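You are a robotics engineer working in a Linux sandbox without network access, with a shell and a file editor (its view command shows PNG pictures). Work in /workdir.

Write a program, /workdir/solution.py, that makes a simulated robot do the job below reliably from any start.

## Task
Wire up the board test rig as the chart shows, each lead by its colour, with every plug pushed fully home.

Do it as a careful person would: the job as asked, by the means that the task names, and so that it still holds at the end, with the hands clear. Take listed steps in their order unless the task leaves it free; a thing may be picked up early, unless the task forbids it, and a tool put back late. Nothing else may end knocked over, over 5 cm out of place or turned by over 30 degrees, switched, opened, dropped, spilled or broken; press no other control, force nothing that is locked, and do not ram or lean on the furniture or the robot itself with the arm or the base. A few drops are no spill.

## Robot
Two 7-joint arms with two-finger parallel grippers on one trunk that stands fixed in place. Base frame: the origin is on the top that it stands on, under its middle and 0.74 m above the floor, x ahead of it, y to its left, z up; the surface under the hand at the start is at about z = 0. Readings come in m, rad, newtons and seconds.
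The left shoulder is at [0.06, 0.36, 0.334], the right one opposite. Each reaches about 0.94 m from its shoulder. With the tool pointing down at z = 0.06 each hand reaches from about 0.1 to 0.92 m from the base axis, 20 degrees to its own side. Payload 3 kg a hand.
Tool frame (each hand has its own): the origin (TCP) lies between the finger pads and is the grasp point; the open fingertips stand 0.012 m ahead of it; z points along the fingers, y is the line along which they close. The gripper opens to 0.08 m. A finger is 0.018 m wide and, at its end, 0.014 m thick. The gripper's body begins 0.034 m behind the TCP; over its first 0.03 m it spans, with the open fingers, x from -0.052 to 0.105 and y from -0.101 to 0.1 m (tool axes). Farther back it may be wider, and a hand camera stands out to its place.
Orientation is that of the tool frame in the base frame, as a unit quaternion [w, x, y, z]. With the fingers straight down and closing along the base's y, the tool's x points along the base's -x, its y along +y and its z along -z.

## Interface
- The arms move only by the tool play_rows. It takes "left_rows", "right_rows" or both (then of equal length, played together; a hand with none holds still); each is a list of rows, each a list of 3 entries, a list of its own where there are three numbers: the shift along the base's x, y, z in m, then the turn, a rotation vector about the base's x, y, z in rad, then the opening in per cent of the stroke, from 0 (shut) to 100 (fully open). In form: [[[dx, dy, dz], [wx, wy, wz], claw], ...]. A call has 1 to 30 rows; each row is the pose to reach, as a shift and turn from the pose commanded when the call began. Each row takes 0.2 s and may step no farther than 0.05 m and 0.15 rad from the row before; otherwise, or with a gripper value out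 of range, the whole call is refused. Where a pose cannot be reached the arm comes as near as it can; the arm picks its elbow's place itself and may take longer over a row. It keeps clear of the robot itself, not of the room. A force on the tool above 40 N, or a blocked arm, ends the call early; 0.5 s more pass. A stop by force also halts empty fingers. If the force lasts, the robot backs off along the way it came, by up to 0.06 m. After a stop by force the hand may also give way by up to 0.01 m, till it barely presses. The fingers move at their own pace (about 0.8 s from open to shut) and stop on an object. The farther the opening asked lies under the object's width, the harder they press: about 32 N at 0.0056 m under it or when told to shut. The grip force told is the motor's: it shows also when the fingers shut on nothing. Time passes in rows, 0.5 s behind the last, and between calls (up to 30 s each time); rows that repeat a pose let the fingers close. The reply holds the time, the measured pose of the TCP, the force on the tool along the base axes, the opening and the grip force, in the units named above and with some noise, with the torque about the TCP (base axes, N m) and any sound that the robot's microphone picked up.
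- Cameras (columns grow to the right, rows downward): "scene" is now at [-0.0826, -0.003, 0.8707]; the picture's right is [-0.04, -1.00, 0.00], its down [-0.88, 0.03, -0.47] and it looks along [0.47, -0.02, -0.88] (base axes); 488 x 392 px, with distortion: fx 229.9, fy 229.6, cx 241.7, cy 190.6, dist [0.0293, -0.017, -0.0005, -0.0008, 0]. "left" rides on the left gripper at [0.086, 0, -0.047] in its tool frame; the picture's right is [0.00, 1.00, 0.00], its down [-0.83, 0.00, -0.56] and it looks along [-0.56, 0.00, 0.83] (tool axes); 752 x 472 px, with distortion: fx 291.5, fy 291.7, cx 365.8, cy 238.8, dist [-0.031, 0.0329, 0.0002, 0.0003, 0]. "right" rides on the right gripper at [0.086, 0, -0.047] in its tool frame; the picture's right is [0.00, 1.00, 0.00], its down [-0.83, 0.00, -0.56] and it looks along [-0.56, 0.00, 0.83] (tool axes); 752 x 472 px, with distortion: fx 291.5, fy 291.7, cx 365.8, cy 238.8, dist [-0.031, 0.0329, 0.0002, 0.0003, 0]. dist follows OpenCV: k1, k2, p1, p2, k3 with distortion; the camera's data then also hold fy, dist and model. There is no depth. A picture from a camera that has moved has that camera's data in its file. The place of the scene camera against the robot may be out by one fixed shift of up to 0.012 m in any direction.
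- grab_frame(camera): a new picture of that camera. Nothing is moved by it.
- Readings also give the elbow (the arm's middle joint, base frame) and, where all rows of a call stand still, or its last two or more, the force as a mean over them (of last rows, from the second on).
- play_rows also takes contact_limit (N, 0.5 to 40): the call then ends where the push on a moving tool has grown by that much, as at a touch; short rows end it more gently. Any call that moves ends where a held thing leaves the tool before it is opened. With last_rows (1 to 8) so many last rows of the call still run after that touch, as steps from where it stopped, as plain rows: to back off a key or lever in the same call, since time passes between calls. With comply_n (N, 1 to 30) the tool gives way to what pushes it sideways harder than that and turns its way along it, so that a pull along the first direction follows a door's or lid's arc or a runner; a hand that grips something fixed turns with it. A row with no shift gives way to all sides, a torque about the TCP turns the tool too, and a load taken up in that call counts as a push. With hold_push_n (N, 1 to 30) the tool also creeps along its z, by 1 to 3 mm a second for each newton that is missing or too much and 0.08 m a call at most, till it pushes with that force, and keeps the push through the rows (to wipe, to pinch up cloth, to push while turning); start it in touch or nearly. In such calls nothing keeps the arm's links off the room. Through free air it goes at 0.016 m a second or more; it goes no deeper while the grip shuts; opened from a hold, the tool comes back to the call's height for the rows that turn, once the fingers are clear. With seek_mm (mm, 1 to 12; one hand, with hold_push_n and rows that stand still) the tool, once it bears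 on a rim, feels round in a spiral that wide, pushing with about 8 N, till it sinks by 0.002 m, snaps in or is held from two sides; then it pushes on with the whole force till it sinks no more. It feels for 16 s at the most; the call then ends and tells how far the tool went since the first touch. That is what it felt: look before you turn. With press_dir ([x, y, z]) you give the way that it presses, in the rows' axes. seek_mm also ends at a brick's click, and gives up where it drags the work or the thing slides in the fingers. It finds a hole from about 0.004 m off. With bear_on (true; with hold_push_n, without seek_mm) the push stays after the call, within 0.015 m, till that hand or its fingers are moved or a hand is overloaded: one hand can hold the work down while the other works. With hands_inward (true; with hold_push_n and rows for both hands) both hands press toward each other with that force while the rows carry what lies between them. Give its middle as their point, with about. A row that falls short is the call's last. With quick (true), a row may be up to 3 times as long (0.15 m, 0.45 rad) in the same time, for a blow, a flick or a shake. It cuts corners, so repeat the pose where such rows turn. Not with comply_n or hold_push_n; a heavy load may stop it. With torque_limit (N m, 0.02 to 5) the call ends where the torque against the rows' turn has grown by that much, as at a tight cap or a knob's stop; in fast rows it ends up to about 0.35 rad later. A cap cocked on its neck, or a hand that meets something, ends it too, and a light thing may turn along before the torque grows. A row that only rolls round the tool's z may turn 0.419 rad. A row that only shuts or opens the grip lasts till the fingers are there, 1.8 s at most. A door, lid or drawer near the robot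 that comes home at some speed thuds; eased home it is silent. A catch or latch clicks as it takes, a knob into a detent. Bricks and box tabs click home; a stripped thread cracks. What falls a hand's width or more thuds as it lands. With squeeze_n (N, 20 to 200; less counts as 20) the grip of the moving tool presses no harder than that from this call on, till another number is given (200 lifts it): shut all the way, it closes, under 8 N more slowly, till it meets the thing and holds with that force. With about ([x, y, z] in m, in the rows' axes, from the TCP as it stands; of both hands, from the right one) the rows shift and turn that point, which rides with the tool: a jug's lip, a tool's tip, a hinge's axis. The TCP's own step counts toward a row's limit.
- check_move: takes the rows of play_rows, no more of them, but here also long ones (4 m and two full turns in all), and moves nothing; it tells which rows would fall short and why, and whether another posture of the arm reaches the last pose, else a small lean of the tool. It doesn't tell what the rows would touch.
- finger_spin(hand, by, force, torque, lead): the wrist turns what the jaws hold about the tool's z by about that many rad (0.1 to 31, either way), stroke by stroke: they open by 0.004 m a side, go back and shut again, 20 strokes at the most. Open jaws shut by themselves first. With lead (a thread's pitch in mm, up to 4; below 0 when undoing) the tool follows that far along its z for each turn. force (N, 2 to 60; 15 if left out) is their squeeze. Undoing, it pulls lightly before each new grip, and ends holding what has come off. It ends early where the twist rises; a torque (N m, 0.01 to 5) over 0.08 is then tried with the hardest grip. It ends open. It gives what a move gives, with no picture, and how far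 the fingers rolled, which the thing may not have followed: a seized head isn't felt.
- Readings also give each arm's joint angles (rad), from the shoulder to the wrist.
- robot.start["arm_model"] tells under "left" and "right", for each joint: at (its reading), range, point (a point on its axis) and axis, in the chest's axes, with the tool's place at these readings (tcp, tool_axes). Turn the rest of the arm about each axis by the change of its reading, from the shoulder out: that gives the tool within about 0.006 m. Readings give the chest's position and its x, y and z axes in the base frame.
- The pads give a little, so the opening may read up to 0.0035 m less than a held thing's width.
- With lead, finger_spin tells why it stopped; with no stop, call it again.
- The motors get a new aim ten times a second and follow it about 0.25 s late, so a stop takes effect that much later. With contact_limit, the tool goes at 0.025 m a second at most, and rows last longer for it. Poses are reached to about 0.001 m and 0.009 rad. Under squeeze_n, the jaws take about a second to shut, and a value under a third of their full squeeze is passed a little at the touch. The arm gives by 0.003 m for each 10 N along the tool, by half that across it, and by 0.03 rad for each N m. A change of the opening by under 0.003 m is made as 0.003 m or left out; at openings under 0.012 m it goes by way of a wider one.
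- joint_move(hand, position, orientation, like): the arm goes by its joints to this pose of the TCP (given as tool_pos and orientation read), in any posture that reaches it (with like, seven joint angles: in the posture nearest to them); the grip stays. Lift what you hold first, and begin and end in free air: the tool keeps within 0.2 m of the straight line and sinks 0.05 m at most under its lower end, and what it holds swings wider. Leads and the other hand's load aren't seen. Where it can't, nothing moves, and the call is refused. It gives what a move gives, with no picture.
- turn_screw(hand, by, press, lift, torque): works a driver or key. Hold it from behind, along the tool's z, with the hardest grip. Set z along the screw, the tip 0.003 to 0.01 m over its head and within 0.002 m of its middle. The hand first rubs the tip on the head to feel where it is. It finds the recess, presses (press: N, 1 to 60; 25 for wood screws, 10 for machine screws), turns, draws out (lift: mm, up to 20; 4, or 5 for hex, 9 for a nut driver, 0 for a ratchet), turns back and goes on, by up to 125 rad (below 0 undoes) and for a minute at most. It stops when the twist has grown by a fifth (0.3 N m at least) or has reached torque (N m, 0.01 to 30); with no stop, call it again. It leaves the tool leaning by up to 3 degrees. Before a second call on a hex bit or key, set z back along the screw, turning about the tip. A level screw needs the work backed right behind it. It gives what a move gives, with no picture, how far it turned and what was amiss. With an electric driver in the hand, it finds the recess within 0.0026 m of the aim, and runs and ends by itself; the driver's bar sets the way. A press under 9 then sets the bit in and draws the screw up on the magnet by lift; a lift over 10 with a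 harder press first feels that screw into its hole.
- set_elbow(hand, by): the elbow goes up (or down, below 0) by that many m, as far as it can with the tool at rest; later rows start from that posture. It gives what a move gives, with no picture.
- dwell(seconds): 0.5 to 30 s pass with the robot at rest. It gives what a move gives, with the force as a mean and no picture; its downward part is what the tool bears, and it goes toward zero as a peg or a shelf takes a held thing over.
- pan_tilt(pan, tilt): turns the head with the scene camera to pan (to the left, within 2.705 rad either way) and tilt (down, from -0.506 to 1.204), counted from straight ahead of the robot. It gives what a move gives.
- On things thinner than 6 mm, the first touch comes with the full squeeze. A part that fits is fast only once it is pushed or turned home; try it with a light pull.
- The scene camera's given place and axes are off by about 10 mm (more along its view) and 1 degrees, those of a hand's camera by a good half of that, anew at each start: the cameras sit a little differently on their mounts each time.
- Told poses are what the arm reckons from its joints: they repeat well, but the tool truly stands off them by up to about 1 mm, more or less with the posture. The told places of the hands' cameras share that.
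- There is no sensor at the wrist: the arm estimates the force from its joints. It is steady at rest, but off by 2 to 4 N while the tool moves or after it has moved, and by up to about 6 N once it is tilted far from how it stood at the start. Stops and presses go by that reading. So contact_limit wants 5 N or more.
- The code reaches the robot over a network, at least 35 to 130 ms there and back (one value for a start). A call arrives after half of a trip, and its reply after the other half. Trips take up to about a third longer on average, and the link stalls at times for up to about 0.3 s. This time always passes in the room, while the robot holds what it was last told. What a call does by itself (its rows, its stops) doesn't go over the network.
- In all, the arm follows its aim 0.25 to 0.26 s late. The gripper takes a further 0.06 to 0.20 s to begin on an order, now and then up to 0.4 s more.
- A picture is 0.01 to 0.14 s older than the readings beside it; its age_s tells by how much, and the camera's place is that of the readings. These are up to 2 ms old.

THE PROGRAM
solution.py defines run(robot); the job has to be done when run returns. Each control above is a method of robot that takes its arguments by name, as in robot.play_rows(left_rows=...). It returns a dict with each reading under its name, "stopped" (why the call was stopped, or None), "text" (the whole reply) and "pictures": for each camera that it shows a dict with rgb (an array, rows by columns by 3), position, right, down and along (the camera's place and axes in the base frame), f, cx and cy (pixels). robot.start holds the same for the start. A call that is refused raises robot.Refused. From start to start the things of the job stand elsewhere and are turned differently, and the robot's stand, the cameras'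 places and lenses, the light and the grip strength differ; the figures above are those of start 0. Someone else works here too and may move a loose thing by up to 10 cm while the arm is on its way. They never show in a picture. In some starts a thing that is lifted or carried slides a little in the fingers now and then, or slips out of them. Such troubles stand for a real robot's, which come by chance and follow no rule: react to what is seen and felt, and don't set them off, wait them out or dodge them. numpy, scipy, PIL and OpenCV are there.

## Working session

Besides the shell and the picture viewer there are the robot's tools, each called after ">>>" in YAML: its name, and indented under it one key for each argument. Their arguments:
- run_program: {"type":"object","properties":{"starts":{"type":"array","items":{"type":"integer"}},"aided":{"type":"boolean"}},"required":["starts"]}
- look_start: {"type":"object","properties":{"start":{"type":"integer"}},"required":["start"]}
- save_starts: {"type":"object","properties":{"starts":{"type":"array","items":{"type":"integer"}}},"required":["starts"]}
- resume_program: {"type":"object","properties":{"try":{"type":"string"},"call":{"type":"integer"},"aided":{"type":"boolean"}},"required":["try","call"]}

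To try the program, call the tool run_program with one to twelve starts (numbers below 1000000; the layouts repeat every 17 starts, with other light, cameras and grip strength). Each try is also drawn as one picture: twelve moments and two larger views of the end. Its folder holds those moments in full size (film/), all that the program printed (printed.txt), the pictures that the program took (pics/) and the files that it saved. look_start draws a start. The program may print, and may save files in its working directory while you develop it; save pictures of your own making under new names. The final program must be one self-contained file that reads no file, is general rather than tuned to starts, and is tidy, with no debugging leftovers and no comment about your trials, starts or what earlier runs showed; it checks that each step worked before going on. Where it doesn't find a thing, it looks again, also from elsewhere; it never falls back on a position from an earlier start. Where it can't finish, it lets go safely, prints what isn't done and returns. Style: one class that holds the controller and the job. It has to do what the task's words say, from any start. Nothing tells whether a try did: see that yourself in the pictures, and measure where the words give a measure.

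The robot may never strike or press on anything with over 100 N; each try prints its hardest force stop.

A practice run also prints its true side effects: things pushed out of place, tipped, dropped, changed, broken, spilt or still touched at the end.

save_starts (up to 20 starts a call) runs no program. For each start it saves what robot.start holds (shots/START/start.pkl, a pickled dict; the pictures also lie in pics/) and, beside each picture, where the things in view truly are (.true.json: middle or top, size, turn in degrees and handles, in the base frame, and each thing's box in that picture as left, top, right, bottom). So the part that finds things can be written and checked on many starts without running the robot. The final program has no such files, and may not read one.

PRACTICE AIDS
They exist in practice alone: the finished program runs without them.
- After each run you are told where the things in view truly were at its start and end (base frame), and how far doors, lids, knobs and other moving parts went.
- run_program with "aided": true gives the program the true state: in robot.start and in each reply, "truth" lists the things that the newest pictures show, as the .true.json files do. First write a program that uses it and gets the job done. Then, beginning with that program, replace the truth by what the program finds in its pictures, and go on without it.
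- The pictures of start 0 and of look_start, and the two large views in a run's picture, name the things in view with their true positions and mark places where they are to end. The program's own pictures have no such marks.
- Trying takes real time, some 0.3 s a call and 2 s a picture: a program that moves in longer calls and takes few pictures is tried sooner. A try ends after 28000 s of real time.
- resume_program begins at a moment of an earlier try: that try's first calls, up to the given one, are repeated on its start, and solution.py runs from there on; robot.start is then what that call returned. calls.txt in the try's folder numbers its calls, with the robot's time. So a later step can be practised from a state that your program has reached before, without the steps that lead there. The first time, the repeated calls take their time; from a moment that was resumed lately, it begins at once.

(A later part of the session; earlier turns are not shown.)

```bash
cd /workdir && cat solution.py | sed -n 520,1050p
```

```text
    def unpack(values):
        return (np.r_[values[:2], 0], heading(values[2])), [make_view(p, nominal, values[3:]) for p in pictures]

    values = np.r_[rig[0][:2], yaw_of(rig[1]), np.zeros(6)]
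    for reach in (0.02, 0.012, 0.006, 0.004):
        rig, views = unpack(values)
        found = [(k, name, find_socket(view, rig, name, reach)) for k, view in enumerate(views) for name in SOCKETS]
        found = [(k, name, project(views[k], point)) for k, name, point in found if point is not None]
        if len(found) < 4:
            return None
        middle = between_fingers(views[0])

        def residuals(trial):
            trial_rig, trial_views = unpack(trial)
            errors = [project(trial_views[k], socket_point(trial_rig, name)) - pixel for k, name, pixel in found]
            fingers = project(trial_views[0], place(trial_views[0].tool, PAD_FRONT))[0] - middle[0]
            return np.r_[np.ravel(errors), trial[3:] / np.repeat([0.02, 0.2], 3),
                         [fingers] * (30 if reach < 0.005 else 0)]

        result = least_squares(residuals, values, loss="soft_l1", x_scale=0.01)
        values = result.x
    if len(found) < 20 or np.median(np.abs(result.fun)) > 0.6:
        return None
    return unpack(values)[0], values[3:]


def socket_offset(view, rig, name, plugged):
    """How far a socket shows from where it should be, judged by itself and its neighbours, or None."""
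    offsets, weights = [], []
    for other in SOCKETS:
        distance = abs(SOCKETS[other] - SOCKETS[name])
        point = find_socket(view, rig, other, 0.004) if distance < 0.08 and other not in plugged else None
        if point is not None:
            offsets.append(point - socket_point(rig, other))
            weights.append(1 / (0.02 + distance) ** 2)
    return np.average(offsets, 0, weights) if offsets else None


# ---------------------------------------------------------------- seeing the plugs

def body_points(shape):
    """Points on a plug's body, a box with rounded edges, in the plug's frame."""
    normals = box_points((-1, 1), (-1, 1), (-1, 1), 0.9)
    normals /= np.linalg.norm(normals, axis=1, keepdims=True)
    normals = np.vstack([normals, np.eye(3), -np.eye(3)])
    corners = box_points((EDGE_RADIUS - BODY_LENGTH, -EDGE_RADIUS),
                         np.array([-1, 1]) * (shape.half_width - EDGE_RADIUS),
                         np.array([-1, 1]) * (shape.half_height - EDGE_RADIUS), 1.0)
    return (corners[:, None] + EDGE_RADIUS * normals).reshape(-1, 3)


def outline(view, pose, shape, count=72):
    """Points of the body's outline (plug's frame) with their outward normals in the picture."""
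    points = body_points(shape)
    pixels = project(view, place(pose, points))
    hull = cv2.convexHull(pixels.astype(np.float32), returnPoints=False)[:, 0]
    hull = np.r_[hull, hull[0]]
    way = np.r_[0, np.cumsum(np.linalg.norm(np.diff(pixels[hull], axis=0), axis=1))]
    stops = np.linspace(0, way[-1], count, endpoint=False)
    points = np.column_stack([np.interp(stops, way, axis) for axis in points[hull].T])
    pixels = project(view, place(pose, points))
    normals = (np.roll(pixels, -1, 0) - np.roll(pixels, 1, 0))[:, ::-1] * [1, -1]
    normals /= np.linalg.norm(normals, axis=1, keepdims=True) + 1e-9
    boot = place(pose, [[-BODY_LENGTH, 0, 0], [-BODY_LENGTH - BOOT_LENGTH - 0.006, 0, -0.001]])
    boot_radius = 0.0038 * view.lens[0, 0] / max(within(view.pose, boot[0])[2], 0.02)
    free = (segment_distance(pixels, *project(view, boot)) > boot_radius) & in_picture(view, pixels)
    return points[free], normals[free]


def edge_drops(share, pixels, normals, span):
    """How steeply the share falls outward at offsets of up to span pixels from each outline point."""
    offsets = np.arange(-span - 1, span + 1.01, 0.25)
    profiles = sample(share, pixels[:, None] + offsets[:, None] * normals[:, None])
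    return offsets[4:-4], profiles[:, :-8] - profiles[:, 8:]


def fit_plug(view, grey, colour, pose, spread, reach):
    """Moves a plug's pose till its outline lies on the edges in a picture.

    spread is how far the pose may be off along and about the plug's axes, and reach how many
    pixels off the plug is looked for. Gives the pose and which points of the outline fit.
    """
    def moved(step):
        pivot = np.array([-BODY_LENGTH / 2, 0, 0])
        rotation = turn(step[3:] * spread[3:])
        return compose(pose, (pivot + step[:3] * spread[:3] - rotation @ pivot, rotation))

    share = colour_share(view.rgb, grey, colour, shades=True)
    step, spread = np.zeros(6), np.asarray(spread, float)
    for span in (None, 3.0, 2.0, 1.5):
        points, normals = outline(view, moved(step), PLUGS[colour])
        if len(points) < 10:
            return pose, np.zeros(1, bool)
        pixels, rows = project(view, place(moved(step), points)), np.arange(len(points))
        offsets, drops = edge_drops(share, pixels, normals, span or reach)
        if span is None:
            shifts = box_points((-reach, reach), (-reach, reach), (0, 0), 0.5)[::2, :2]
            shifts = shifts[np.linalg.norm(shifts, axis=1) < reach]
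            columns = np.round(4 * (shifts @ normals.T + reach)).astype(int)
            support = np.sqrt(np.maximum(drops - 0.04, 0))[rows, columns].sum(1)
            edges, found = pixels + shifts[support.argmax()], rows >= 0
        else:
            best = np.argmax(drops * np.exp(-0.5 * (offsets / span) ** 2), axis=1)
            weights = np.maximum(drops, 0) ** 2 * (np.abs(offsets - offsets[best, None]) < 1.3) + 1e-9
            edges = pixels + normals * (weights @ offsets / weights.sum(1))[:, None]
            found = drops[rows, best] > 0.17

        def misfit(trial):
            return np.sum((project(view, place(moved(trial), points)) - edges) * normals, axis=1)

        def residuals(trial):
            error = misfit(trial)[found] / ((span or reach) / 2.5)
            return np.r_[np.sign(error) * np.sqrt(np.log1p(error ** 2)), trial]

        step = least_squares(residuals, step, max_nfev=8).x
    return moved(step), found & (np.abs(misfit(step)) < 1.0)


def bench_map(view, rig, plugged):
    """The bench round the camera as seen from above, 1 mm to a pixel, with the part that is in sight."""
    camera = within(rig, view.pose[0])
    reach = min(1.1 * camera[2], 0.34)
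    depth = np.clip(0.16 - camera[0], 0.2, rig[0][0] - 0.13)
    grid = plane_grid(place(rig, [-0.003, camera[1] + reach, 0.007]), -0.001 * rig[1][:, 1],
                      -0.001 * rig[1][:, 0], int(2000 * reach), int(1000 * depth))
    pixels = project(view, grid)
    hidden = np.zeros(view.rgb.shape[:2], np.uint8)
    for name in plugged:
        block = box_points((-0.036, 0), (-0.009, 0.009), (-0.008, 0.008), 1.0)
        block = project(view, place((socket_point(rig, name), rig[1]), block))
        cv2.fillConvexPoly(hidden, cv2.convexHull(block.astype(np.int32)), 1)
    under_fingers = pixels[..., 1] < view.lens[1, 2] + 0.34 * view.lens[1, 1]
    shown = in_picture(view, pixels) & under_fingers
    seen = shown & (sample(hidden, pixels, cv2.INTER_NEAREST) == 0)
    shown[-1] = shown[:, 0] = shown[:, -1] = False
    rgb = sample(view.rgb, pixels)
    tint = np.median(rgb[seen], axis=0) if seen.any() else np.ones(3)
    light = np.where(seen, rgb.mean(2), tint.mean()).astype(np.uint8)
    grey = cv2.medianBlur(light, 61)[..., None] * tint / max(tint.mean(), 1)
    inner = cv2.erode(shown.astype(np.uint8), np.ones((45, 45), np.uint8))
    return SimpleNamespace(view=view, grid=grid, rgb=rgb, seen=seen, inner=inner, grey=grey, tint=tint)


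def on_map(bench, point):
    """Whether a plug at a point would show on a bench map."""
    corner = bench.grid[0, 0]
    row, column = (round((point - corner) @ (step - corner) / 1e-6) for step in (bench.grid[1, 0], bench.grid[0, 1]))
    return row < bench.inner.shape[0] and 0 <= column < bench.inner.shape[1] and bench.inner[max(row, 0), column]


def plug_pattern(shape, yaw):
    """Weights that answer with 1 to a plug on the bench map, with its body's middle in the centre."""
    down, across = np.mgrid[-34:35, -34:35] * 0.001
    ahead = -down * np.cos(yaw) - across * np.sin(yaw)
    side = np.abs(down * np.sin(yaw) - across * np.cos(yaw))
    body = (np.abs(ahead) < 0.012) & (side < shape.half_width)
    flanks = body & (side > 0.003)
    tail = (ahead < -0.016) & (ahead > -0.032) & (side < 0.002)
    around = ((np.abs(ahead + 0.004) < 0.018) & (np.abs(side - shape.half_width - 0.008) < 0.002)
              | (np.abs(ahead - 0.023) < 0.003) & (side < shape.half_width))
    parts = ((body, 0.3), (flanks, 0.5), (tail, 0.2), (around, -0.8))
    return sum(weight * part / part.sum() for part, weight in parts).astype(np.float32)


def grey_near(bench, point):
    nearest = np.linalg.norm(bench.grid[::4, ::4] - point, axis=-1).argmin()
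    return bench.grey[::4, ::4].reshape(-1, 3)[nearest]


def find_plugs(bench, rig, colour):
    """The loose plugs of one colour in a view from above, the clearest first. In doubt, a plug faces the rig."""
    shape = PLUGS[colour]
    share = colour_share(bench.rgb, bench.grey, colour) * bench.seen
    yaws = np.arange(36) * np.pi / 18
    answers = np.array([cv2.filter2D(share, -1, plug_pattern(shape, yaw), borderType=cv2.BORDER_CONSTANT)
                        + 0.03 * (np.cos(yaw) - 1) for yaw in yaws])
    best, plugs = answers.max(0) * bench.inner, []
    for _ in range(5):
        row, column = np.unravel_index(best.argmax(), best.shape)
        score = best[row, column]
        if score < 0.3:
            break
        cv2.circle(best, (int(column), int(row)), 11, 0, -1)
        middle = np.r_[bench.grid[row, column, :2], shape.half_height]
        rotation = rig[1] @ heading(yaws[answers[:, row, column].argmax()])
        pose, fits = fit_plug(bench.view, grey_near(bench, middle), colour,
                              (middle + rotation[:, 0] * BODY_LENGTH / 2, rotation),
                              [0.004, 0.004, 0.001, 0.02, 0.02, 0.2], 5.0)
        middle = place(pose, [-BODY_LENGTH / 2, 0, 0])
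        if fits.sum() > max(0.5, 1 - score) * max(len(fits), 50) and all(
                np.linalg.norm(middle - other.middle) > 0.011 for other in plugs):
            plugs.append(SimpleNamespace(colour=colour, shape=shape, pose=pose, middle=middle,
                                         clarity=score + fits.mean()))
    return sorted(plugs, key=lambda plug: -plug.clarity)


def plug_at_socket(bench, socket, colour):
    """The plug of this colour that sticks in a socket, wholly or in part, in a view from above, or None.

    A plug that is askew only hangs at the socket's mouth.
    """
    shape, fitted = PLUGS[colour], []
    for back in (0.0, 0.006, 0.012):
        start = shifted(socket, -back * socket[1][:, 0])
        pose, fits = fit_plug(bench.view, grey_near(bench, start[0] - [0.03, 0, 0]), colour, start,
                              [0.003, 0.001, 0.0005, 0.02, 0.02, 0.05], 4.0)
        out = -within(socket, pose[0])[0]
        if fits.sum() > 0.4 * max(len(fits), 50) and -0.003 < out < shape.pin:
            fitted.append(SimpleNamespace(colour=colour, shape=shape, pose=pose, clarity=fits.mean(), out=out,
                                          bench=bench, middle=place(pose, [-BODY_LENGTH / 2, 0, 0])))
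    plug = max(fitted, key=lambda plug: plug.clarity, default=None)
    return plug if plug and abs(yaw_of(socket[1].T @ plug.pose[1])) < 0.07 else None


def lead_masks(bench):
    """Where each lead shows on the bench map; dark patches that only line another lead are its shadow."""
    masks = {}
    for colour in PLUGS:
        grey = cv2.dilate(bench.grey, np.ones((51, 51))) if colour == "white" else bench.grey
        score = colour_score(bench.rgb, grey, colour)
        shares = {"black": (0.45, 0.55), "white": (0.08, 0.35)}.get(colour, (0.25, 1.0))
        least, most = np.interp(shares, (0, 1), COLOUR_SCALES[colour])
        mask = (score > np.clip(0.55 * cv2.dilate(score, np.ones((7, 7))), least, most)) & bench.seen
        masks[colour] = cv2.morphologyEx(mask.astype(np.uint8), cv2.MORPH_OPEN, np.ones((2, 2)))
    others = cv2.dilate(sum(masks.values()) - masks["black"], np.ones((13, 13)))
    count, labels = cv2.connectedComponents(masks["black"])
    masks["black"] *= np.bincount(labels[others == 0], minlength=count)[labels] > 20
    return masks


def map_leads(bench, rig, plugged):
    """For each colour, the points of the bench map that its lead covers and which of them are as wide as a plug.

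    A lead that is plugged in hangs above the bench near the rig, so its points are also given at that height.
    """
    camera, leads = bench.view.pose[0], {}
    for colour, mask in lead_masks(bench).items():
        wide = cv2.morphologyEx(mask, cv2.MORPH_OPEN, cv2.getStructuringElement(cv2.MORPH_ELLIPSE, (9, 9))) > 0
        points = raised = bench.grid[mask > 0]
        hangs = colour in plugged.values()
        for _ in range(2 * hangs):
            height = np.interp(-within(rig, raised)[:, 0], (0.045, 0.16), (SOCKET_HEIGHT, 0.007))
            raised = camera + (points - camera) * ((camera[2] - height) / (camera[2] - points[:, 2]))[:, None]
        done = list(plugged.values()).count(colour) == 2
        leads[colour] = SimpleNamespace(points=points, raised=raised, wide=wide[mask > 0] & (not done), hangs=hangs)
    return leads


def follow_cable(plug, points):
    """Frames 1 cm apart along a plug's axis and on along its cable, each facing the way to the plug's pin."""
    frames = [(place(plug.pose, [-back, 0, 0]), heading(yaw_of(plug.pose[1]))) for back in (0.014, 0.024, 0.034)]
    hidden = 0
    while len(frames) < 25 and hidden < 4:
        x, y, _ = within(frames[-1], points).T
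        ahead = (np.abs(np.hypot(x, y) - 0.01) < 0.002) & (np.abs(y) < -0.7 * x)
        hidden = 0 if ahead.sum() > 3 else hidden + 1
        rotation = frames[-1][1] @ heading(0 if hidden else np.median(np.arctan(y[ahead] / x[ahead])))
        frames.append((frames[-1][0] - 0.01 * rotation[:, 0], rotation))
    return frames[:len(frames) - hidden]


def crossings(loose):
    """The pairs of colours whose loose leads cross each other."""
    def straddles(first, second):
        along, offset = np.diff(first, axis=0)[:, None], second - first[:-1, None]
        left = along[..., 0] * offset[..., 1] > along[..., 1] * offset[..., 0]
        return left[:, 1:] != left[:, :-1]

    lines = [(colour, np.array([point for point, _ in plug.cable])) for colour in loose for plug in loose[colour]]
    return {frozenset((first, second)) for (first, a), (second, b) in itertools.combinations(lines, 2)
            if first != second and (straddles(a, b) & straddles(b, a).T).any()}


def survey_plug(plug, bench):
    """Notes a plug's cable and what is in the fingers' way near it: other plugs, lying and hanging cables."""
    shape, points, plug.crowding = plug.shape, bench.leads[plug.colour].points, {}
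    plug.cable = follow_cable(plug, points)
    plug.other_cable = [frame for other in bench.plugs[plug.colour] if other is not plug
                        for frame in follow_cable(other, points)]
    bodies = [place(other.pose, box_points((0, other.shape.pin), (-0.0015, 0.0015), (0, 0), 0.0015))
              for plugs in bench.plugs.values() for other in plugs if other is not plug]
    lying, hanging = [], []
    for colour, lead in bench.leads.items():
        x, y, _ = within(plug.pose, lead.points).T
        beside = (x > -BODY_LENGTH - BOOT_LENGTH) & (x < 0.003) & (np.abs(y) < shape.half_width + 0.003)
        own = (x > -0.002) & (x < shape.pin + 0.003) & (np.abs(y) < shape.half_width) & (colour in ("white", "black"))
        if colour == "black":
            own |= beside & (np.abs(y) > shape.half_width - 0.001)
        if colour == plug.colour:
            own |= beside
            for (start, _), (end, _) in zip(plug.cable, plug.cable[1:]):
                own |= segment_distance(lead.points[:, :2], start[:2], end[:2]) < 0.005
        on_top = np.sum(beside & ~own & (np.abs(y) < 0.004)) > 15
        if colour != plug.colour or not lead.hangs:
            bodies.append(lead.points[~own & lead.wide])
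        lying.append(lead.raised[~own & (lead.raised[:, 2] < 0.022)])
        hanging.append(lead.raised[~own & (lead.hangs or on_top)])
        near = ~own & (np.abs(x + GRIP_BACK) < 0.016) & (np.abs(y) < 0.026)
        plug.crowding[colour] = min(near.sum() / 100, 0.6) + min(np.sum(near & lead.wide) / 30, 1.5) + on_top
    plug.bodies, plug.lying, plug.hanging = np.vstack(bodies), np.vstack(lying), np.vstack(hanging)


def laid_plug(point):
    """What is known of a plug that has been laid down and not yet seen again."""
    return SimpleNamespace(middle=point, cable=[(point, np.eye(3))], crowding={})


def area_within(points, frame, xs, half_width):
    """How many square millimetres the points of a bench map cover in a strip along a frame's x axis."""
    x, y, _ = within(frame, points).T
    return int(np.sum((x > xs[0]) & (x < xs[1]) & (np.abs(y) < half_width)))


# ---------------------------------------------------------------- choosing grasps

HAND_POINTS = np.vstack([
    box_points((-0.022, 0.022), (-0.101, 0.101), (-0.034, -0.034), 0.011),
    box_points((-0.028, 0.028), (-0.103, 0.103), (-0.075, -0.055), 0.03),
    box_points((-0.052, -0.029), (-0.018, 0.018), (-0.045, -0.045), 0.004),
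    box_points((-0.052, -0.052), (-0.018, 0.018), (-0.082, -0.045), 0.012),
    box_points((0.094, 0.094), (-0.022, 0.022), (-0.049, -0.049), 0.011),
    box_points((0.109, 0.109), (-0.022, 0.022), (-0.068, -0.068), 0.011)])


def clearance(tool, opening, rig, plugged):
    """How far the hand stays from the instruments and the plugs in them, at a pose and straight above it."""
    outer = opening / 2 + FINGER_THICKNESS
    fingers = box_points((-0.009, 0.009), (-outer, outer), (-0.034, 0.012), 0.015)
    x, y, z = within(rig, place(tool, np.vstack([HAND_POINTS, fingers]))).T[..., None]
    blocks = [(0.0, right - 0.008, left + 0.008, top) for right, left, top in INSTRUMENTS]
    blocks += [(0.042, SOCKETS[name] - 0.008, SOCKETS[name] + 0.008, SOCKET_HEIGHT + 0.006) for name in plugged]
    depth, right, left, top = np.array(blocks).T
    gaps = np.maximum([-depth - x, np.maximum(right - y, y - left), z - top], 0)
    return np.linalg.norm(gaps, axis=0).min()


def grasp_pose(plug, grasp):
    """The tool's pose for a grasp on a lying plug or its cable."""
    point = place(plug, grasp.point)
    point[2] = grasp.height + 0.012 * np.cos(grasp.tilt) + 0.009 * np.sin(grasp.tilt)
    return point, fingers_down(yaw_of(plug[1]) + grasp.yaw, grasp.tilt)


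def under_fingers(points, tool, opening, margin=0.0):
    """The area of a bench map's points that lies under or between the open fingers."""
    frame = tool[0], heading(yaw_of(-tool[1]))
    return area_within(points, frame, (-0.011 - 2 * margin, 0.014 + margin), opening / 2 + FINGER_THICKNESS + margin)


def make_grasp(plug, point, yaw, behind, skew, tilt):
    """A grasp at a point and yaw in the plug's frame, which lies that far along the lead behind the body's middle.

    On the body, the fingertips stay above lying cables.
    """
    on_body = abs(behind) < 0.015
    width = 0.007 if behind > 0.015 else 2 * plug.shape.half_width - 0.004 * (not on_body)
    grasp = SimpleNamespace(point=point, yaw=yaw + skew, tilt=tilt, on_body=on_body, behind=max(behind, 0),
                            height=0.0012 if on_body else 0.0003, ahead=plug.pose[1][:, 0], onward=[],
                            opening=(width + 0.018 * abs(np.sin(skew))) / np.cos(skew) + 0.009)
    tool = grasp_pose(plug.pose, grasp)
    grasp.bodies = under_fingers(plug.bodies, tool, grasp.opening)
    grasp.lying = under_fingers(plug.lying, tool, grasp.opening, 0.001)
    grasp.hanging = under_fingers(plug.hanging, tool, grasp.opening, 0.003)
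    if on_body and grasp.lying > 12:
        grasp.height = 0.0042
    grasp.tool = grasp_pose(plug.pose, grasp)
    return grasp


def can_take(arm, rig, plugged, grasp):
    """Whether the wrist can turn that far, which is farther inward than outward, and the hand has room."""
    return (-1.6 < inward(arm) * yaw_of(-grasp.tool[1]) < 2.9
            and clearance(grasp.tool, grasp.opening, rig, plugged) > 0.0045)


def misses_near(tool, missed):
    return sum(np.linalg.norm(tool[0][:2] - grasp.tool[0][:2]) < 0.008 for grasp in missed)


def creep(plug, grasp):
    """How far a plug slides forward while fingers that shut askew turn it square."""
    return min(1.4 * plug.shape.half_width * grasp.yaw ** 2, 0.004)


def hold_on(tool, plug, grasp, forward=0.0):
    """The pose in the tool of a plug that lay flat and that the fingers have centred, squared and slid forward."""
    rotation = heading(yaw_of(-tool[1]))
    front = np.r_[tool[0][:2], plug.shape.half_height] + rotation @ ([forward, 0, 0] - grasp.point)
    return compose(invert(tool), (front, rotation))


def plugging_grasp(arm, rig, plugged, missed, plug, name):
    """The cost of the best grasp with which this arm can take a plug and push it into a socket, and that grasp."""
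    options, point, socket = [], np.array([-GRIP_BACK, 0, 0]), (socket_point(rig, name), rig[1])
    for share, tilt in itertools.product(np.arange(0, 0.81, 0.2), np.arange(0.25, 0.56, 0.025)):
        skew = -np.clip(yaw_of(plug.pose[1]), -share, share)
        grasp = make_grasp(plug, point, 0.0, GRIP_BACK - BODY_LENGTH / 2, skew, tilt)
        home = compose(socket, invert(hold_on(grasp.tool, plug, grasp)))
        home = shifted(home, [0, 0, 0.0012 - grasp.height])
        grasp.onward = [shifted(grasp.tool, [0, 0, 0.08]), shifted(home, [0, 0, 0.045]), home]
        if (grasp.bodies < 10 and misses_near(grasp.tool, missed) < 2 and can_take(arm, rig, plugged, grasp)
                and clearance(home, 2 * plug.shape.half_width + 0.009, rig, []) > 0.002):
            cost = 3 * tilt + 3 * skew ** 2 + share / 10 + (grasp.lying > 12) + min(grasp.hanging / 50, 4)
            options.append((cost, grasp, home))
    options = sorted(options, key=lambda option: option[0])[:25]
    costs = [cost + max(least_strain(arm, pose) for pose in (grasp.tool, shifted(grasp.tool, [0, 0, 0.11]), home))
             for cost, grasp, home in options]
    return (min(costs), options[np.argmin(costs)][1]) if options and min(costs) < 10 else (np.inf, None)


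def socket_grasp(rig, plug, socket):
    """The most upright grasp on a plug in a socket that leaves the hand room to push it home."""
    grasp = SimpleNamespace(point=np.array([-GRIP_BACK, 0, 0]), yaw=0.0, on_body=True, behind=0.007,
                            height=SOCKET_HEIGHT - plug.shape.half_height + 0.0012,
                            opening=2 * plug.shape.half_width + 0.009)
    for grasp.tilt in np.arange(0.25, 0.56, 0.025):
        if clearance(grasp_pose(socket, grasp), grasp.opening, rig, []) > 0.002:
            break
    grasp.tool = grasp_pose((plug.pose[0], socket[1]), grasp)
    return grasp


def fetching_grasp(arm, rig, plugged, missed, plug):
    """The cost of the best grasp on a plug, its pin or its cable, to bring it to a better place, and that grasp.

    Where the cable runs alongside that of the lead's other plug, a grasp would take both. Fingers that are
    far askew push the plug off by its body before they reach its pin, and at its boot they slip off its edge.
    """
    options, fronts = [], [(place(plug.pose, [x, 0, 0]), plug.cable[0][1]) for x in (0.01, -0.003)]
    for index, frame in enumerate(fronts + plug.cable[:20], -len(fronts)):
        point, rotation = compose(invert(plug.pose), frame)
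        doubled = index > 1 and any(np.linalg.norm(frame[0] - other) < 0.009 for other, _ in plug.other_cable)
        cost = 6 * doubled + (0.5 + 0.2 * index if index > 1 else 0.8 * max(-index, 0))
        cost += 2 * (index > 1) * sum(miss.behind > 0.015 for miss in missed) + 100 * (index == 2)
        widest = 0.6 if index < -1 else 0.9
        for skew, tilt in itertools.product(np.arange(-widest, widest + 0.01, 0.3), (0.0, 0.2, 0.4)):
            grasp = make_grasp(plug, point, yaw_of(rotation), 0.01 * index, skew, tilt)
            grasp.ahead = frame[1][:, 0]
            if can_take(arm, rig, plugged, grasp):
                options.append((cost + grasp.bodies / 4 + grasp.lying / (150 if grasp.on_body else 25)
                                + grasp.hanging / 50 + 4 * np.sin(skew) ** 2 + tilt
                                + 3 * misses_near(grasp.tool, missed), grasp))
    options = sorted(options, key=lambda option: option[0])[:50]
    costs = [cost + max(least_strain(arm, shifted(grasp.tool, [0, 0, up])) for up in (0, 0.11))
             for cost, grasp in options]
    return (min(costs), options[np.argmin(costs)][1]) if options and min(costs) < 60 else (np.inf, None)


def sweep_start(rig, plugged, plug, tool):
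    """How far aside the shut fingers come down, clear of the hanging cables, to push them out of the way."""
    options = [(np.inf, np.zeros(3))]
    for distance, angle in itertools.product(np.arange(0, 0.046, 0.0075), np.arange(16) * np.pi / 8):
        shift = distance * rig[1] @ heading(angle)[:, 0]
        start = shifted(tool, shift + [0, 0, 0.01])
        if clearance(start, 0.0, rig, plugged) > 0.004:
            taut = max(distance * np.cos(angle), 0)
            options.append((under_fingers(plug.hanging, start, 0.0, 0.003) / 25 + 25 * distance + 80 * taut, shift))
    return min(options, key=lambda option: option[0])[1]


# ---------------------------------------------------------------- choosing places

def rig_y(rig, plug):
    return within(rig, plug.middle)[1]


def cramping(points):
    """By how much plugs at these points lie too near to an arm's base for the hand to take them leaning forward."""
    offsets = (points[..., None, :2] - BASES) * [1, 1.3]
    return np.maximum(0.315 - np.linalg.norm(offsets, axis=-1).min(-1), 0)


def clear_spots(rig, bench, colour, wanted, other_end, asides=(0.0,)):
    """Places for a plug to lie in front of the rig, with their costs, the best first.

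    A good place is near the rig's y = wanted, on that side of the lead's other end, which is at
    y = other_end, and clear of the other leads at each of some distances aside.
    """
    others = [lead for name, lead in bench.leads.items() if name != colour]
    unseen = bench.grid[~bench.seen][::9]
    points = within(rig, np.vstack([lead.raised for lead in others] + [unseen]))[:, :2]
    weights = np.concatenate([np.full(len(lead.raised), 1.5 + 2 * lead.hangs) + lead.wide for lead in others]
                             + [np.full(len(unseen), 2.0)])
    options = []
    for depth, y in itertools.product(np.arange(0.08, 0.161, 0.01), wanted + np.arange(-0.14, 0.141, 0.007)):
        if SLOTS[0] - 0.04 < y < SLOTS[-1] + 0.04:
            covered = sum(weights @ np.exp(-np.sum(((points - [-depth, y + aside]) / [0.03, 0.028]) ** 2, axis=1))
                          for aside in asides) / 200
            width = (y - other_end) * np.sign(wanted - other_end)
            cost = (covered + 8 * abs(y - wanted) + 150 * (y - wanted) ** 2 + 8 * abs(depth - 0.09) + (width < 0)
                    + 80 * max(0.045 - abs(width), 0) + 30 * max(abs(width) - 0.22, 0))
            spot = place(rig, [-depth, y, 0])
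            options.append((cost + 150 * cramping(spot), spot))
    return sorted(options, key=lambda option: option[0])


def laying_pose(arm, spots, grasp):
    """The cost of the best of some spots for a held plug, and the tool's pose that lays it there, facing the rig."""
    options = []
    for cost, spot in spots[:120:2]:
        pose = spot + [-grasp.behind, 0, np.clip(grasp.tool[0][2], 0.014, 0.017)], fingers_down(0, grasp.tilt)
        options.append((cost + least_strain(arm, pose) / 3, pose))
    return min(options, key=lambda option: option[0])


def lifting_path(arm, bend, grasp):
    """The cost of the best way to lift a whole lead by a plug, and its tool poses.

    The hand goes up over the lead's bend, so that a lead that is hooked into it is not dragged toward the rig.
    """
    side, options = inward(arm), []
    for x, aside in itertools.product((0.27, 0.3, 0.33, 0.36), (-0.1, -0.05, 0.0, 0.05, 0.1, 0.15)):
        path = [(np.array([x, bend[1] + aside * side, z]), fingers_down(side * yaw))
                for z, yaw in ((0.17, 0.8), (HANG_HEIGHT - grasp.behind, 2.1))]
        off_bend = np.linalg.norm((path[0][0] - bend)[:2])
        options.append((15 * off_bend + max(least_strain(arm, pose) for pose in path) / 3, path))
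    return min(options, key=lambda option: option[0])


def landing_path(arm, rig, spots, grasp):
    """The cost of the best spot for the far plug of a hanging lead, that spot, and the tool's poses to land it.

    The held plug is led round in a U. It always points the way it goes, so that the lead gets no twist.
    """
    side, top, options = inward(arm), HANG_HEIGHT - grasp.behind, []
    for cost, spot in spots[:90:3]:
        path = [(place((spot, rig[1]), [-back, side * aside, max(top - drop, 0.13)]),
                 rig[1] @ heading(0, -lean) @ fingers_down(side * yaw, grasp.tilt))
                for back, aside, drop, yaw, lean in LANDING]
        options.append((cost + max(least_strain(arm, pose) for pose in path) / 3, spot, path))
    return min(options, key=lambda option: option[0])
```

```bash
cd /workdir && cat solution.py | sed -n 1050,1520p
```

```text
    return min(options, key=lambda option: option[0])


def pair_up(rig, plugs, names):
    """Pairs of a plug and a socket's name, with costs: the lead's other plug is neither covered nor dragged along."""
    pairs = []
    for plug, name in itertools.product(plugs, names):
        cost = 2 * abs(SOCKETS[name] - rig_y(rig, plug))
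        for other in plugs:
            if other is not plug:
                point = within(rig, other.middle)[:2]
                leg = np.array([[-0.07, SOCKETS[name]], [point[0] - 0.17, rig_y(rig, plug)]])
                gap = min(segment_distance(point, *leg), segment_distance(point, leg[0] * [0, 1], leg[0]))
                cost += 2.5 * np.exp(-(gap / 0.028) ** 2) + 12 * max(abs(SOCKETS[name] - point[1]) - 0.14, 0)
        pairs.append((cost, plug, name))
    return pairs


# ---------------------------------------------------------------- choosing the order

def lead_places(rig, plugs):
    """Points of a loose lead in the rig's frame, its plugs first: as it lies, and as it would lie in each slot."""
    stops, ends = (0, 5, 10, 15), (plugs * 2)[:2]
    lying = [within(rig, plug.cable[:stop + 1][-1][0])[:2] for stop in stops for plug in ends]
    laid = [[-0.09 - 0.01 * stop, side * LEAD_WIDTH / 2] for stop in stops for side in (-1, 1)]
    return np.concatenate([[lying], laid + np.outer(SLOTS, [0, 1])[:, None]])


def covering(ends, places):
    """How badly a lead that hangs in a V between two points along the rig covers a loose lead in each place."""
    depth, aside = -places[..., 0], np.abs(places[..., 1] - np.mean(ends))
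    outside = aside - np.interp(depth, (0.07, 0.2), (np.ptp(ends) / 2, 0.02))
    under = (np.exp(-(np.hypot(np.maximum(outside, 0), np.maximum(depth - 0.2, 0)) / 0.03) ** 2)
             * np.interp(-outside, (0.03, 0.07), (1.0, 0.5)))
    return 1.5 * under[:, :2].sum(1) + 0.3 * under[:, 2:].max(1)


def overlap(first, second):
    """How much two loose leads are in each other's way, for each pair of their places."""
    offsets = (first[:, None, :, None] - second[:, None]) / [0.06, 0.028]
    near = np.exp(-np.sum(offsets ** 2, -1))
    return 4 * np.maximum(near[:, :, :2].max((2, 3)), near[..., :2].max((2, 3))) + 1.0 * near.max((2, 3))


def next_action(rig, wiring, loose, linked, movable):
    """The lead to go on with, the slot to move it to (None: it is plugged in), and whether it is lifted for that.

    A plugged lead hangs over the bench in front of its sockets, where plugs are then hard to take. So all
    orders are played through, in which the leads that would be covered may first be moved to a free slot.
    """
    ends = {colour: np.array([SOCKETS[name] for name in names]) for colour, names in wiring.items()}
    places = {colour: lead_places(rig, plugs) for colour, plugs in loose.items()}
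    ys = {colour: places[colour][:, :2, 1].mean(1) for colour in loose}
    goals = {colour: np.clip(ys[colour], ends[colour].min(), ends[colour].max()) for colour in loose}
    far = {colour: np.interp(np.abs(ys[colour] - goals[colour]), (0.05, 0.19, 0.5), (0, 0.3, 6)) for colour in loose}
    covered = {(top, lead): covering(ends[top], places[lead]) for top in wiring for lead in loose}
    crowded = {pair: overlap(places[pair[0]], places[pair[1]]) for pair in itertools.permutations(loose, 2)}
    slots = place(rig, [[-0.08, y, 0] for y in (0, *SLOTS)])

    def hindered(top, lead, at):
        """A lead is covered by the one that is plugged in, or lies on that one's way to its sockets."""
        return covered[top, lead] + ((ys[lead] - ys[top][at[top]]) * (ys[lead] - goals[top][at[top]]) < 0)

    def partners(lead, at):
        return [other for other in wiring if {lead, other} in linked and not at[lead] and not at.get(other)]

    def dragging(lead, others, at):
        """A lead on its way to its sockets drags a loose one that is hooked into it, and pulls on a plugged one."""
        way = abs(ys[lead][0] - ends[lead].mean())
        return sum(0.2 + 5 * way if other in others else 2.5 for other in partners(lead, at))

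    def picking(lead, others, at):
        costs = [sum(plug.crowding.get(other, 0) for other in others if not at[other]) for plug in loose[lead]]
        return (min(costs) + 0.5 * max(costs)) * (not at[lead])

    def moving(lead, others, at):
        """The costs of moving a lead to each slot, and for which it has to be lifted rather than shifted."""
        lifted = np.abs(ys[lead] - ys[lead][0]) > (0 if partners(lead, at) else 0.2)
        for other in others:
            lifted |= (ys[other][at[other]] - ys[lead][0]) * (ys[other][at[other]] - ys[lead]) < 0
        barred = ((np.abs(slots[:, 1]) > np.where(lifted, 0.26, 0.49)) | lifted & (PLUGS[lead] is USB)
                  | (lead not in movable))
        upset = sum(2.5 if PLUGS[other] is USB else 0.7 for other in partners(lead, at) if other in others)
        return (1 + (0.3 + upset) * lifted + 100 * barred + 100 * cramping(slots)
                + sum(crowded[lead, other][:, at[other]] for other in others)
                + sum(covered[top, lead] for top in wiring if top != lead and top not in others)), lifted

    def outcome(order):
        at, total, actions = dict.fromkeys(order, 0), 0.0, []
        for turn_number, colour in enumerate(order):
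            later = order[turn_number + 1:]
            for rank, lead in [*enumerate(later, 1), (0, colour)]:
                hooked = colour in partners(lead, at) if rank else partners(lead, at)
                if at[lead] or not (hooked or rank and hindered(colour, lead, at)[0] > 0.3):
                    continue
                others = [other for other in (colour, *later) if other != lead]
                costs, lifted = moving(lead, others, at)
                costs[0] = 2.5 * len(partners(lead, at))
                slot = np.argmin(costs + far[lead] + sum(hindered(top, lead, at) for top in others[:rank]))
                if slot:
                    total += costs[slot] + picking(lead, others, at) + 0.01 * len(later)
                    at[lead] = slot
                    actions.append((lead, SLOTS[slot - 1], bool(lifted[slot])))
            total += (far[colour][at[colour]] + dragging(colour, later, at) + picking(colour, later, at)
                      + sum(hindered(colour, lead, at)[at[lead]] for lead in later))
            actions.append((colour, None, False))
        return total, actions

    return min(map(outcome, itertools.permutations(loose)), key=lambda result: result[0])[1][0]

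# ---------------------------------------------------------------- the controller and the job

class RigWirer:
    """One hand works at a time while the other waits aside. A step that fails raises RuntimeError."""

    def __init__(self, robot):
        self.robot = robot
        self.state = robot.start
        self.hand = None
        self.arms, self.nominal, self.opening, self.mount_error, self.rigs = {}, {}, {}, {}, {}
        for hand in HANDS:
            self.arms[hand] = arm_model(robot.start["arm_model"][hand], np.array(robot.start["chest position"]))
            self.nominal[hand] = compose(invert(self.pose(hand)), told_pose(robot.start["pictures"][hand]))
            self.opening[hand] = robot.start[hand + "_finger_gap"]
            self.mount_error[hand] = np.zeros(6)
        self.wiring = {}
        self.plugged = {}
        self.doubtful = set()
        self.suspected = set()
        self.loose = {colour: [] for colour in PLUGS}
        self.linked = set()
        self.moves = dict.fromkeys(PLUGS, 0)
        self.missed = []
        self.held = None
        self.squeeze = FULL_GRIP
        self.heard = {"snap": 0, "pop": 0}

    # ------------------------------------------------------------ readings and motion

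    @property
    def arm(self):
        return self.arms[self.hand]

    @property
    def rig(self):
        return self.rigs[self.hand]

    @property
    def gap(self):
        return self.state[self.hand + "_finger_gap"]

    @property
    def force(self):
        return np.array(self.state.get(self.hand + "_mean force", self.state[self.hand + "_force"]))

    @property
    def angles(self):
        return np.array(self.state[self.hand + "_joint angles"])

    def pose(self, hand=None):
        hand = hand or self.hand
        rotation = Rotation.from_quat(np.roll(self.state[hand + "_orientation"], -1))
        return np.array(self.state[hand + "_tool_pos"]), rotation.as_matrix()

    def call(self, control, **arguments):
        """Calls one of the robot's controls, and listens for plugs that snap in or pop out."""
        reply = control(**arguments)
        for sound in self.heard:
            self.heard[sound] += str(reply.get("heard")).count(sound)
        return reply

    def picture(self, camera):
        return self.call(self.robot.grab_frame, camera=camera)["pictures"][camera]

    def look(self):
        return make_view(self.picture(self.hand), self.nominal[self.hand], self.mount_error[self.hand])

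    def play(self, shift=(0, 0, 0), swing=(0, 0, 0), step=0.02, hold=0, **limits):
        """Shifts and turns the tool evenly. With limits, tells whether one of them stopped the motion."""
        count = int(np.clip(np.ceil(max(np.linalg.norm(shift) / step, np.linalg.norm(swing) / 0.1)), 1, 30 - hold))
        claw = float(np.clip(100 * self.opening[self.hand] / STROKE, 0, 100))
        rows = [[[float(v) * k / count for v in shift], [float(v) * k / count for v in swing], claw]
                for k in [*range(1, count + 1), *[count] * hold]]
        self.state = self.call(self.robot.play_rows, **{self.hand + "_rows": rows}, squeeze_n=self.squeeze, **limits)
        if self.state["stopped"] and not limits:
            raise RuntimeError(self.state["stopped"])
        return bool(self.state["stopped"])

    def move(self, goal, **options):
        """A short straight move. With limits, tells whether one of them stopped it."""
        position, rotation = self.pose()
        stopped = self.play(goal[0] - position, turn_between(rotation, goal[1]), **options)
        if not stopped and np.linalg.norm(self.pose()[0] - goal[0]) > 0.008:
            raise RuntimeError("the arm fell short of its goal")
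        return stopped

    def set_fingers(self, opening, squeeze=FULL_GRIP):
        self.opening[self.hand], self.squeeze = opening, squeeze
        self.play(hold=2)

    def travel(self, *goals, tolerance=0.015, onward=()):
        """A long move near the straight lines through some poses, in postures that keep the elbow in and up."""
        for cramped in [False] if self.held else [abs(self.angles[4]) > 2.7, True]:
            if cramped:
                self.free_arm()
            path = plan_path(self.arm, self.angles, [self.pose(), *goals], onward, tolerance, bool(self.held))
            if path and all((self.carry if self.held else self.joint_move)(*stop) for stop in path):
                return
        raise RuntimeError("the way is out of the arm's reach")

    def free_arm(self):
        """Brings a cramped arm into the open. The hand may first lean forward, so that its wrist can turn over."""
        for tilts in ((0.0, 1.0), (0.0,)):
            any(self.joint_move(*way) for way in ways_out(self.arm, self.angles, self.pose()[0], tilts)[:30:5])

    def drive(self, control, **arguments):
        self.state = self.call(control, hand=self.hand, **arguments)
        if self.state["stopped"]:
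            raise RuntimeError(self.state["stopped"])

    def joint_move(self, goal, like):
        """Takes the arm to a pose in a given posture, and tells whether the robot found a way."""
        with contextlib.suppress(self.robot.Refused):
            self.drive(self.robot.joint_move, position=goal[0].tolist(), like=like.tolist(),
                       orientation=np.roll(Rotation.from_matrix(goal[1]).as_quat(), 1).tolist())
            return True
        return False

    def carry(self, goal, like):
        """A slow move that ends as soon as the held lead pulls. An arm that strays from its posture is set right."""
        position, rotation = self.pose()
        if self.play(goal[0] - position, turn_between(rotation, goal[1]), step=0.01, contact_limit=10):
            raise RuntimeError("the lead is caught or has left the fingers")
        if self.gap < EMPTY_GAP:
            raise RuntimeError("the lead has left the fingers")
        arrived = np.linalg.norm(self.pose()[0] - goal[0]) < 0.008
        extra = strain(self.arm, self.angles[None])[0] - strain(self.arm, like[None])[0]
        delicate = goal[0][2] > 0.15 or max(like[4], self.angles[4]) > 1.5
        if not arrived or extra > 6 or delicate and np.abs(self.angles - like).max() > 0.3:
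            if self.joint_move(goal, like):
                return True
            self.ease()
        return arrived

    def ease(self):
        """Brings a strained arm into an easier posture, above all to keep its elbow off the wall."""
        if strain(self.arm, self.angles[None])[0] > 8:
            self.joint_move(self.pose(), easier_posture(self.arm, self.pose(), self.angles))

    def rise(self, height=CLEAR_HEIGHT):
        """Takes the hand straight up, and frees the open fingers of a cable that holds them back."""
        for opening, reach, limit in ((0.07, 1, 10), (0.006, 1, 10), (0.07, 1, 10), (0.07, 2, 10), (0.006, 2, 10),
                                      (0.07, 2, 22), (0.006, 1, 22)):
            up = height - self.pose()[0][2]
            if up < 0.01 or not self.play([0, 0, up], step=0.006, contact_limit=limit) or self.held:
                return
            self.shed_cable(opening, reach)
        raise RuntimeError("a cable holds the hand back")

    def withdraw(self):
        """Takes the hand up clear of all leads, and forward to the rig's front if the arm has much more room there."""
        (x, y, z), rotation = self.pose()
        front = min((rig[0][0] for rig in self.rigs.values()), default=x)
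        above, ahead = (least_strain(self.arm, (np.array([at, y, FREE_HEIGHT]), rotation)) for at in (x, front))
        if z < CLEAR_HEIGHT and above > ahead + 6:
            self.rise()
            self.play([front - x, 0, 0.035], step=0.006, contact_limit=10)
        self.rise(FREE_HEIGHT)

    def shed_cable(self, opening, reach):
        """A cable sticks to a finger or hangs round both: they open wide and give way to its pull, or they shut."""
        position, rotation = self.pose()
        side = rotation[:, 1] * np.sign(self.force @ rotation[:, 1])
        self.play([0, 0, np.clip(0.075 - position[2], -0.02 * reach, 0)])
        if opening > 0.01:
            self.opening[self.hand] = opening
            self.play(0.04 * reach * side * [1, 1, 0], step=0.008, hold=3, contact_limit=10)
        else:
            self.set_fingers(0.0, LIGHT_GRIP)
            self.set_fingers(self.gap + opening)

    def unfold(self):
        """Draws the hand back and up, and turns the shoulder round for the work while the upper arm is upright."""
        self.opening[self.hand], (x, _, z) = 0.0, self.pose()[0]
        self.play([min(0.46 - x, 0), 0, max(0.52 - z, 0)], hold=2)
        positions, rotations, _, _ = forward(self.arm, UNFOLDING)
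        for position, rotation, like in zip(positions, rotations, UNFOLDING):
            self.joint_move((position, rotation), like)

    def park(self):
        self.rise()
        self.travel((PARK * [1, -inward(self.arm), 1], fingers_down(0, 0.7)), tolerance=0.05)

    def use(self, hand):
        if hand != self.hand:
            self.park()
            self.hand = hand
            self.travel((np.array([0.42, -0.2 * inward(self.arms[hand]), 0.35]), fingers_down()), tolerance=0.05)

    # ------------------------------------------------------------ finding the rig

    def find_rig(self):
        """Parks the hands, spots the rig and reads its chart with the head, and measures it with each hand."""
        for self.hand in HANDS:
            self.park()
        pan, tilt = self.state["head pan, tilt"]
        for turn_by, lift_by in ((0, 0), (0, 0.15), (0.3, 0.1), (-0.3, 0.1)):
            if turn_by or lift_by:
                self.state = self.call(self.robot.pan_tilt, pan=pan + turn_by, tilt=tilt - lift_by)
            view = make_view(self.picture("scene"))
            guess = spot_rig(view)
            self.wiring = guess and read_chart(view, guess) or self.wiring
            if guess and self.wiring:
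                break
        else:
            raise RuntimeError("the rig and its chart were not found")
        for hand in HANDS:
            self.use(hand)
            guess = self.measure_rig(guess)
            for aside in (0.0, -0.2 * inward(self.arms[hand])):
                self.look_down(place(guess, [-0.19, aside, 0]), 0.24)
                self.note_links()

    def measure_rig(self, guess):
        """Pictures of the sockets and the shut fingers give the rig's pose and how the camera sits."""
        side = 1 if self.hand == "left" else -1
        self.set_fingers(0.0)
        for extra in (0.0, 0.03, -0.03):
            pictures, rig = [], None
            for back, aside, height, yaw, tilt in ((0.10, 0.10, 0.15, 0.0, 0.5), (0.09, 0.02, 0.10, 0.3, 0.4),
                                                   (0.09, 0.14, 0.10, -0.3, 0.4), (0.07, 0.06, 0.07, 0.0, 0.2)):
                self.travel((place(rig or guess, [-back, side * aside + extra, height]),
                             fingers_down(side * yaw, tilt)), tolerance=0.025)
                pictures.append(self.picture(self.hand))
                rig = rig or match_sockets(make_view(pictures[-1]), guess)
                if rig is None:
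                    break
            self.rise()
            result = rig and adjust(pictures, self.nominal[self.hand], rig)
            if result:
                self.rigs[self.hand], self.mount_error[self.hand] = result
                return self.rig
        raise RuntimeError("the sockets were not found")

    # ------------------------------------------------------------ finding the plugs

    def free_sockets(self, colour):
        return [name for name in self.wiring[colour] if name not in self.plugged]

    def middle(self, colour):
        """The place along the rig midway between a lead's sockets."""
        return np.mean([SOCKETS[name] for name in self.wiring[colour]])

    def note_links(self):
        """Notes the leads that cross, but go to such different parts of the rig that they must not be hooked."""
        self.linked |= {pair for pair in crossings(self.loose) if np.ptp([*map(self.middle, pair)]) > 0.15}

    def look_down(self, point, height=0.15, nearest=-0.09):
        """Maps the bench from above a point and notes the loose plugs that show."""
        if point[1] * inward(self.arm) > 0.2 and len(self.rigs) == 2:
            self.use("left" if point[1] > 0 else "right")
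        x, y, _ = within(self.rig, point)
        self.rise()
        self.travel((place(self.rig, [min(x, nearest) + 0.065, y, height]), self.rig[1] @ fingers_down(0, -0.35)))
        bench = bench_map(self.look(), self.rig, self.plugged)
        counts = {colour: len(self.free_sockets(colour)) for colour in self.wiring}
        bench.leads = map_leads(bench, self.rig, self.plugged)
        bench.plugs = {colour: find_plugs(bench, self.rig, colour)[:count] if count else []
                       for colour, count in counts.items()}
        for colour, found in bench.plugs.items():
            for plug in found:
                survey_plug(plug, bench)
            unseen = [old for old in self.loose[colour] if (height > 0.2 or not on_map(bench, old.middle))
                      and all(np.linalg.norm(old.middle - plug.middle) > 0.03 for plug in found)]
            self.loose[colour] = (found + unseen)[:counts[colour]]
        return bench

    def survey(self):
        for y in sorted((-0.19, 0.19), key=lambda y: abs(y - self.pose()[0][1])):
            self.look_down(np.array([self.rig[0][0] - 0.19, y, 0]), 0.24)
        self.note_links()

    def locate(self, colour, rank=lambda plug: 0):
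        """A bench map from above a lead's loose plugs, or above the first in rank if they lie apart.

        The bench is searched if they are not where they were last seen.
        """
        search = [(-0.17, y, 0.24) for y in (0.25, -0.25)] + [(-0.1, y, 0.15) for y in np.arange(-0.3, 0.41, 0.14)]
        search += [(-0.26, y, 0.24) for y in (0.35, 0.12, -0.12, -0.35)]
        asides = itertools.cycle((0.0, 0.0, 0.045, -0.045, 0.09, -0.09))
        for looks in range(24):
            if self.loose[colour]:
                self.loose[colour].sort(key=rank)
                points = [plug.middle for plug in self.loose[colour]]
                point = np.mean(points, 0) if np.ptp(points, axis=0).max() < 0.09 else points[0]
                del self.loose[colour][0]
                bench = self.look_down(point + [0, next(asides), 0])
                if any(np.linalg.norm(plug.middle - point) < 0.06 or looks > 2 for plug in bench.plugs[colour]):
                    return bench
            elif search:
                x, y, height = search.pop(0)
                self.look_down(place(self.rig, [x, y, 0]), height)
        raise LookupError("no loose plug was found")

    # ------------------------------------------------------------ handling a plug

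    def check_hold(self, shape):
        if not 2 * shape.half_width - 0.0028 < self.gap < shape.widest:
            raise RuntimeError("the plug is not between the fingers")

    def take(self, step):
        """Shuts the fingers on a plug, or lightly on its cable. A plug for a socket is taken higher and flattened."""
        plug, grasp = step.plug, step.grasp
        self.missed.append(grasp)
        height = max(grasp.height, plug.shape.half_height - 0.0018) if step.name else grasp.height
        tool = shifted(self.approach(plug, grasp, step.bench), [0, 0, height - grasp.height])
        self.move(tool, step=0.002, hold=2, contact_limit=7)
        short = self.pose()[0] - tool[0]
        if np.linalg.norm(short) > 0.0055 or height + short[2] > plug.shape.half_height + 0.0005:
            raise RuntimeError("something lies under the hand")
        self.set_fingers(0.0, FULL_GRIP if grasp.on_body and not step.name else LIGHT_GRIP)
        if step.name and self.gap > THICKEST_CABLE:
            self.flatten(height + short[2] + 0.002)
        if grasp.on_body:
            self.check_hold(plug.shape)
        elif not EMPTY_GAP < self.gap < (THICKEST_CABLE if grasp.behind else plug.shape.widest):
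            raise RuntimeError("the cable is not between the fingers")
        self.missed.pop()

    def approach(self, plug, grasp, bench):
        """Brings the open fingers right over a grasp; gives its pose after a second look from close by.

        Among hanging cables the fingers come down shut and push them aside, so that none gets between them.
        """
        tool, sweeping = grasp.tool, grasp.hanging > 4
        self.travel((np.r_[tool[0][:2], CLEAR_HEIGHT], tool[1]), onward=[tool, *grasp.onward])
        self.opening[self.hand] = 0.0 if sweeping else grasp.opening
        self.move(shifted(tool, [0, 0, 0.046]), hold=1)
        if grasp.behind < 0.015:
            pose, fits = fit_plug(self.look(), grey_near(bench, plug.middle), plug.colour, plug.pose,
                                  [0.002, 0.003, 0.001, 0.05, 0.03, 0.06], 10.0)
            if fits.sum() > 20 and fits.mean() > 0.4:
                tool = grasp_pose(pose, grasp)
            elif grasp.hanging + grasp.lying == 0 and misses_near(tool, self.missed) < 2:
                raise RuntimeError("the plug is no longer where it was seen")
        above = shifted(tool, [0, 0, 0.0145 - grasp.height])
        if sweeping:
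            start = shifted(above, sweep_start(self.rig, self.plugged, plug, tool))
            self.move(shifted(start, [0, 0, 0.032]), hold=1)
            self.move(start, step=0.005, contact_limit=8)
            self.move(above, step=0.005, contact_limit=8)
            self.set_fingers(grasp.opening)
        else:
            self.move(shifted(above, [0, 0, 0.006]))
        return tool

    def flatten(self, press):
        """Presses a lightly held plug onto the bench, since its cable may have tipped it, and then grips it hard."""
        top = self.pose()[0][2]
        self.play([0, 0, -press], step=0.002, hold=2)
        self.set_fingers(0.0)
        self.play([0, 0, press - top + self.pose()[0][2]], hold=1)

    def draw_back(self, grasp):
        """Brings the held plug far enough from the rig to pass up by its knobs and the plugs that are in."""
        x, y, _ = within(self.rig, self.pose()[0])
        crowded = any(abs(SOCKETS[name] - y) < 0.05 + grasp.behind for name in self.plugged)
        room = x + min((0.08 if crowded else 0.055) + grasp.behind, 0.14)
        if room > 0.002:
            self.play(-room * self.rig[1][:, 0] + [0, 0, 0.002], step=0.005, contact_limit=25)
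```

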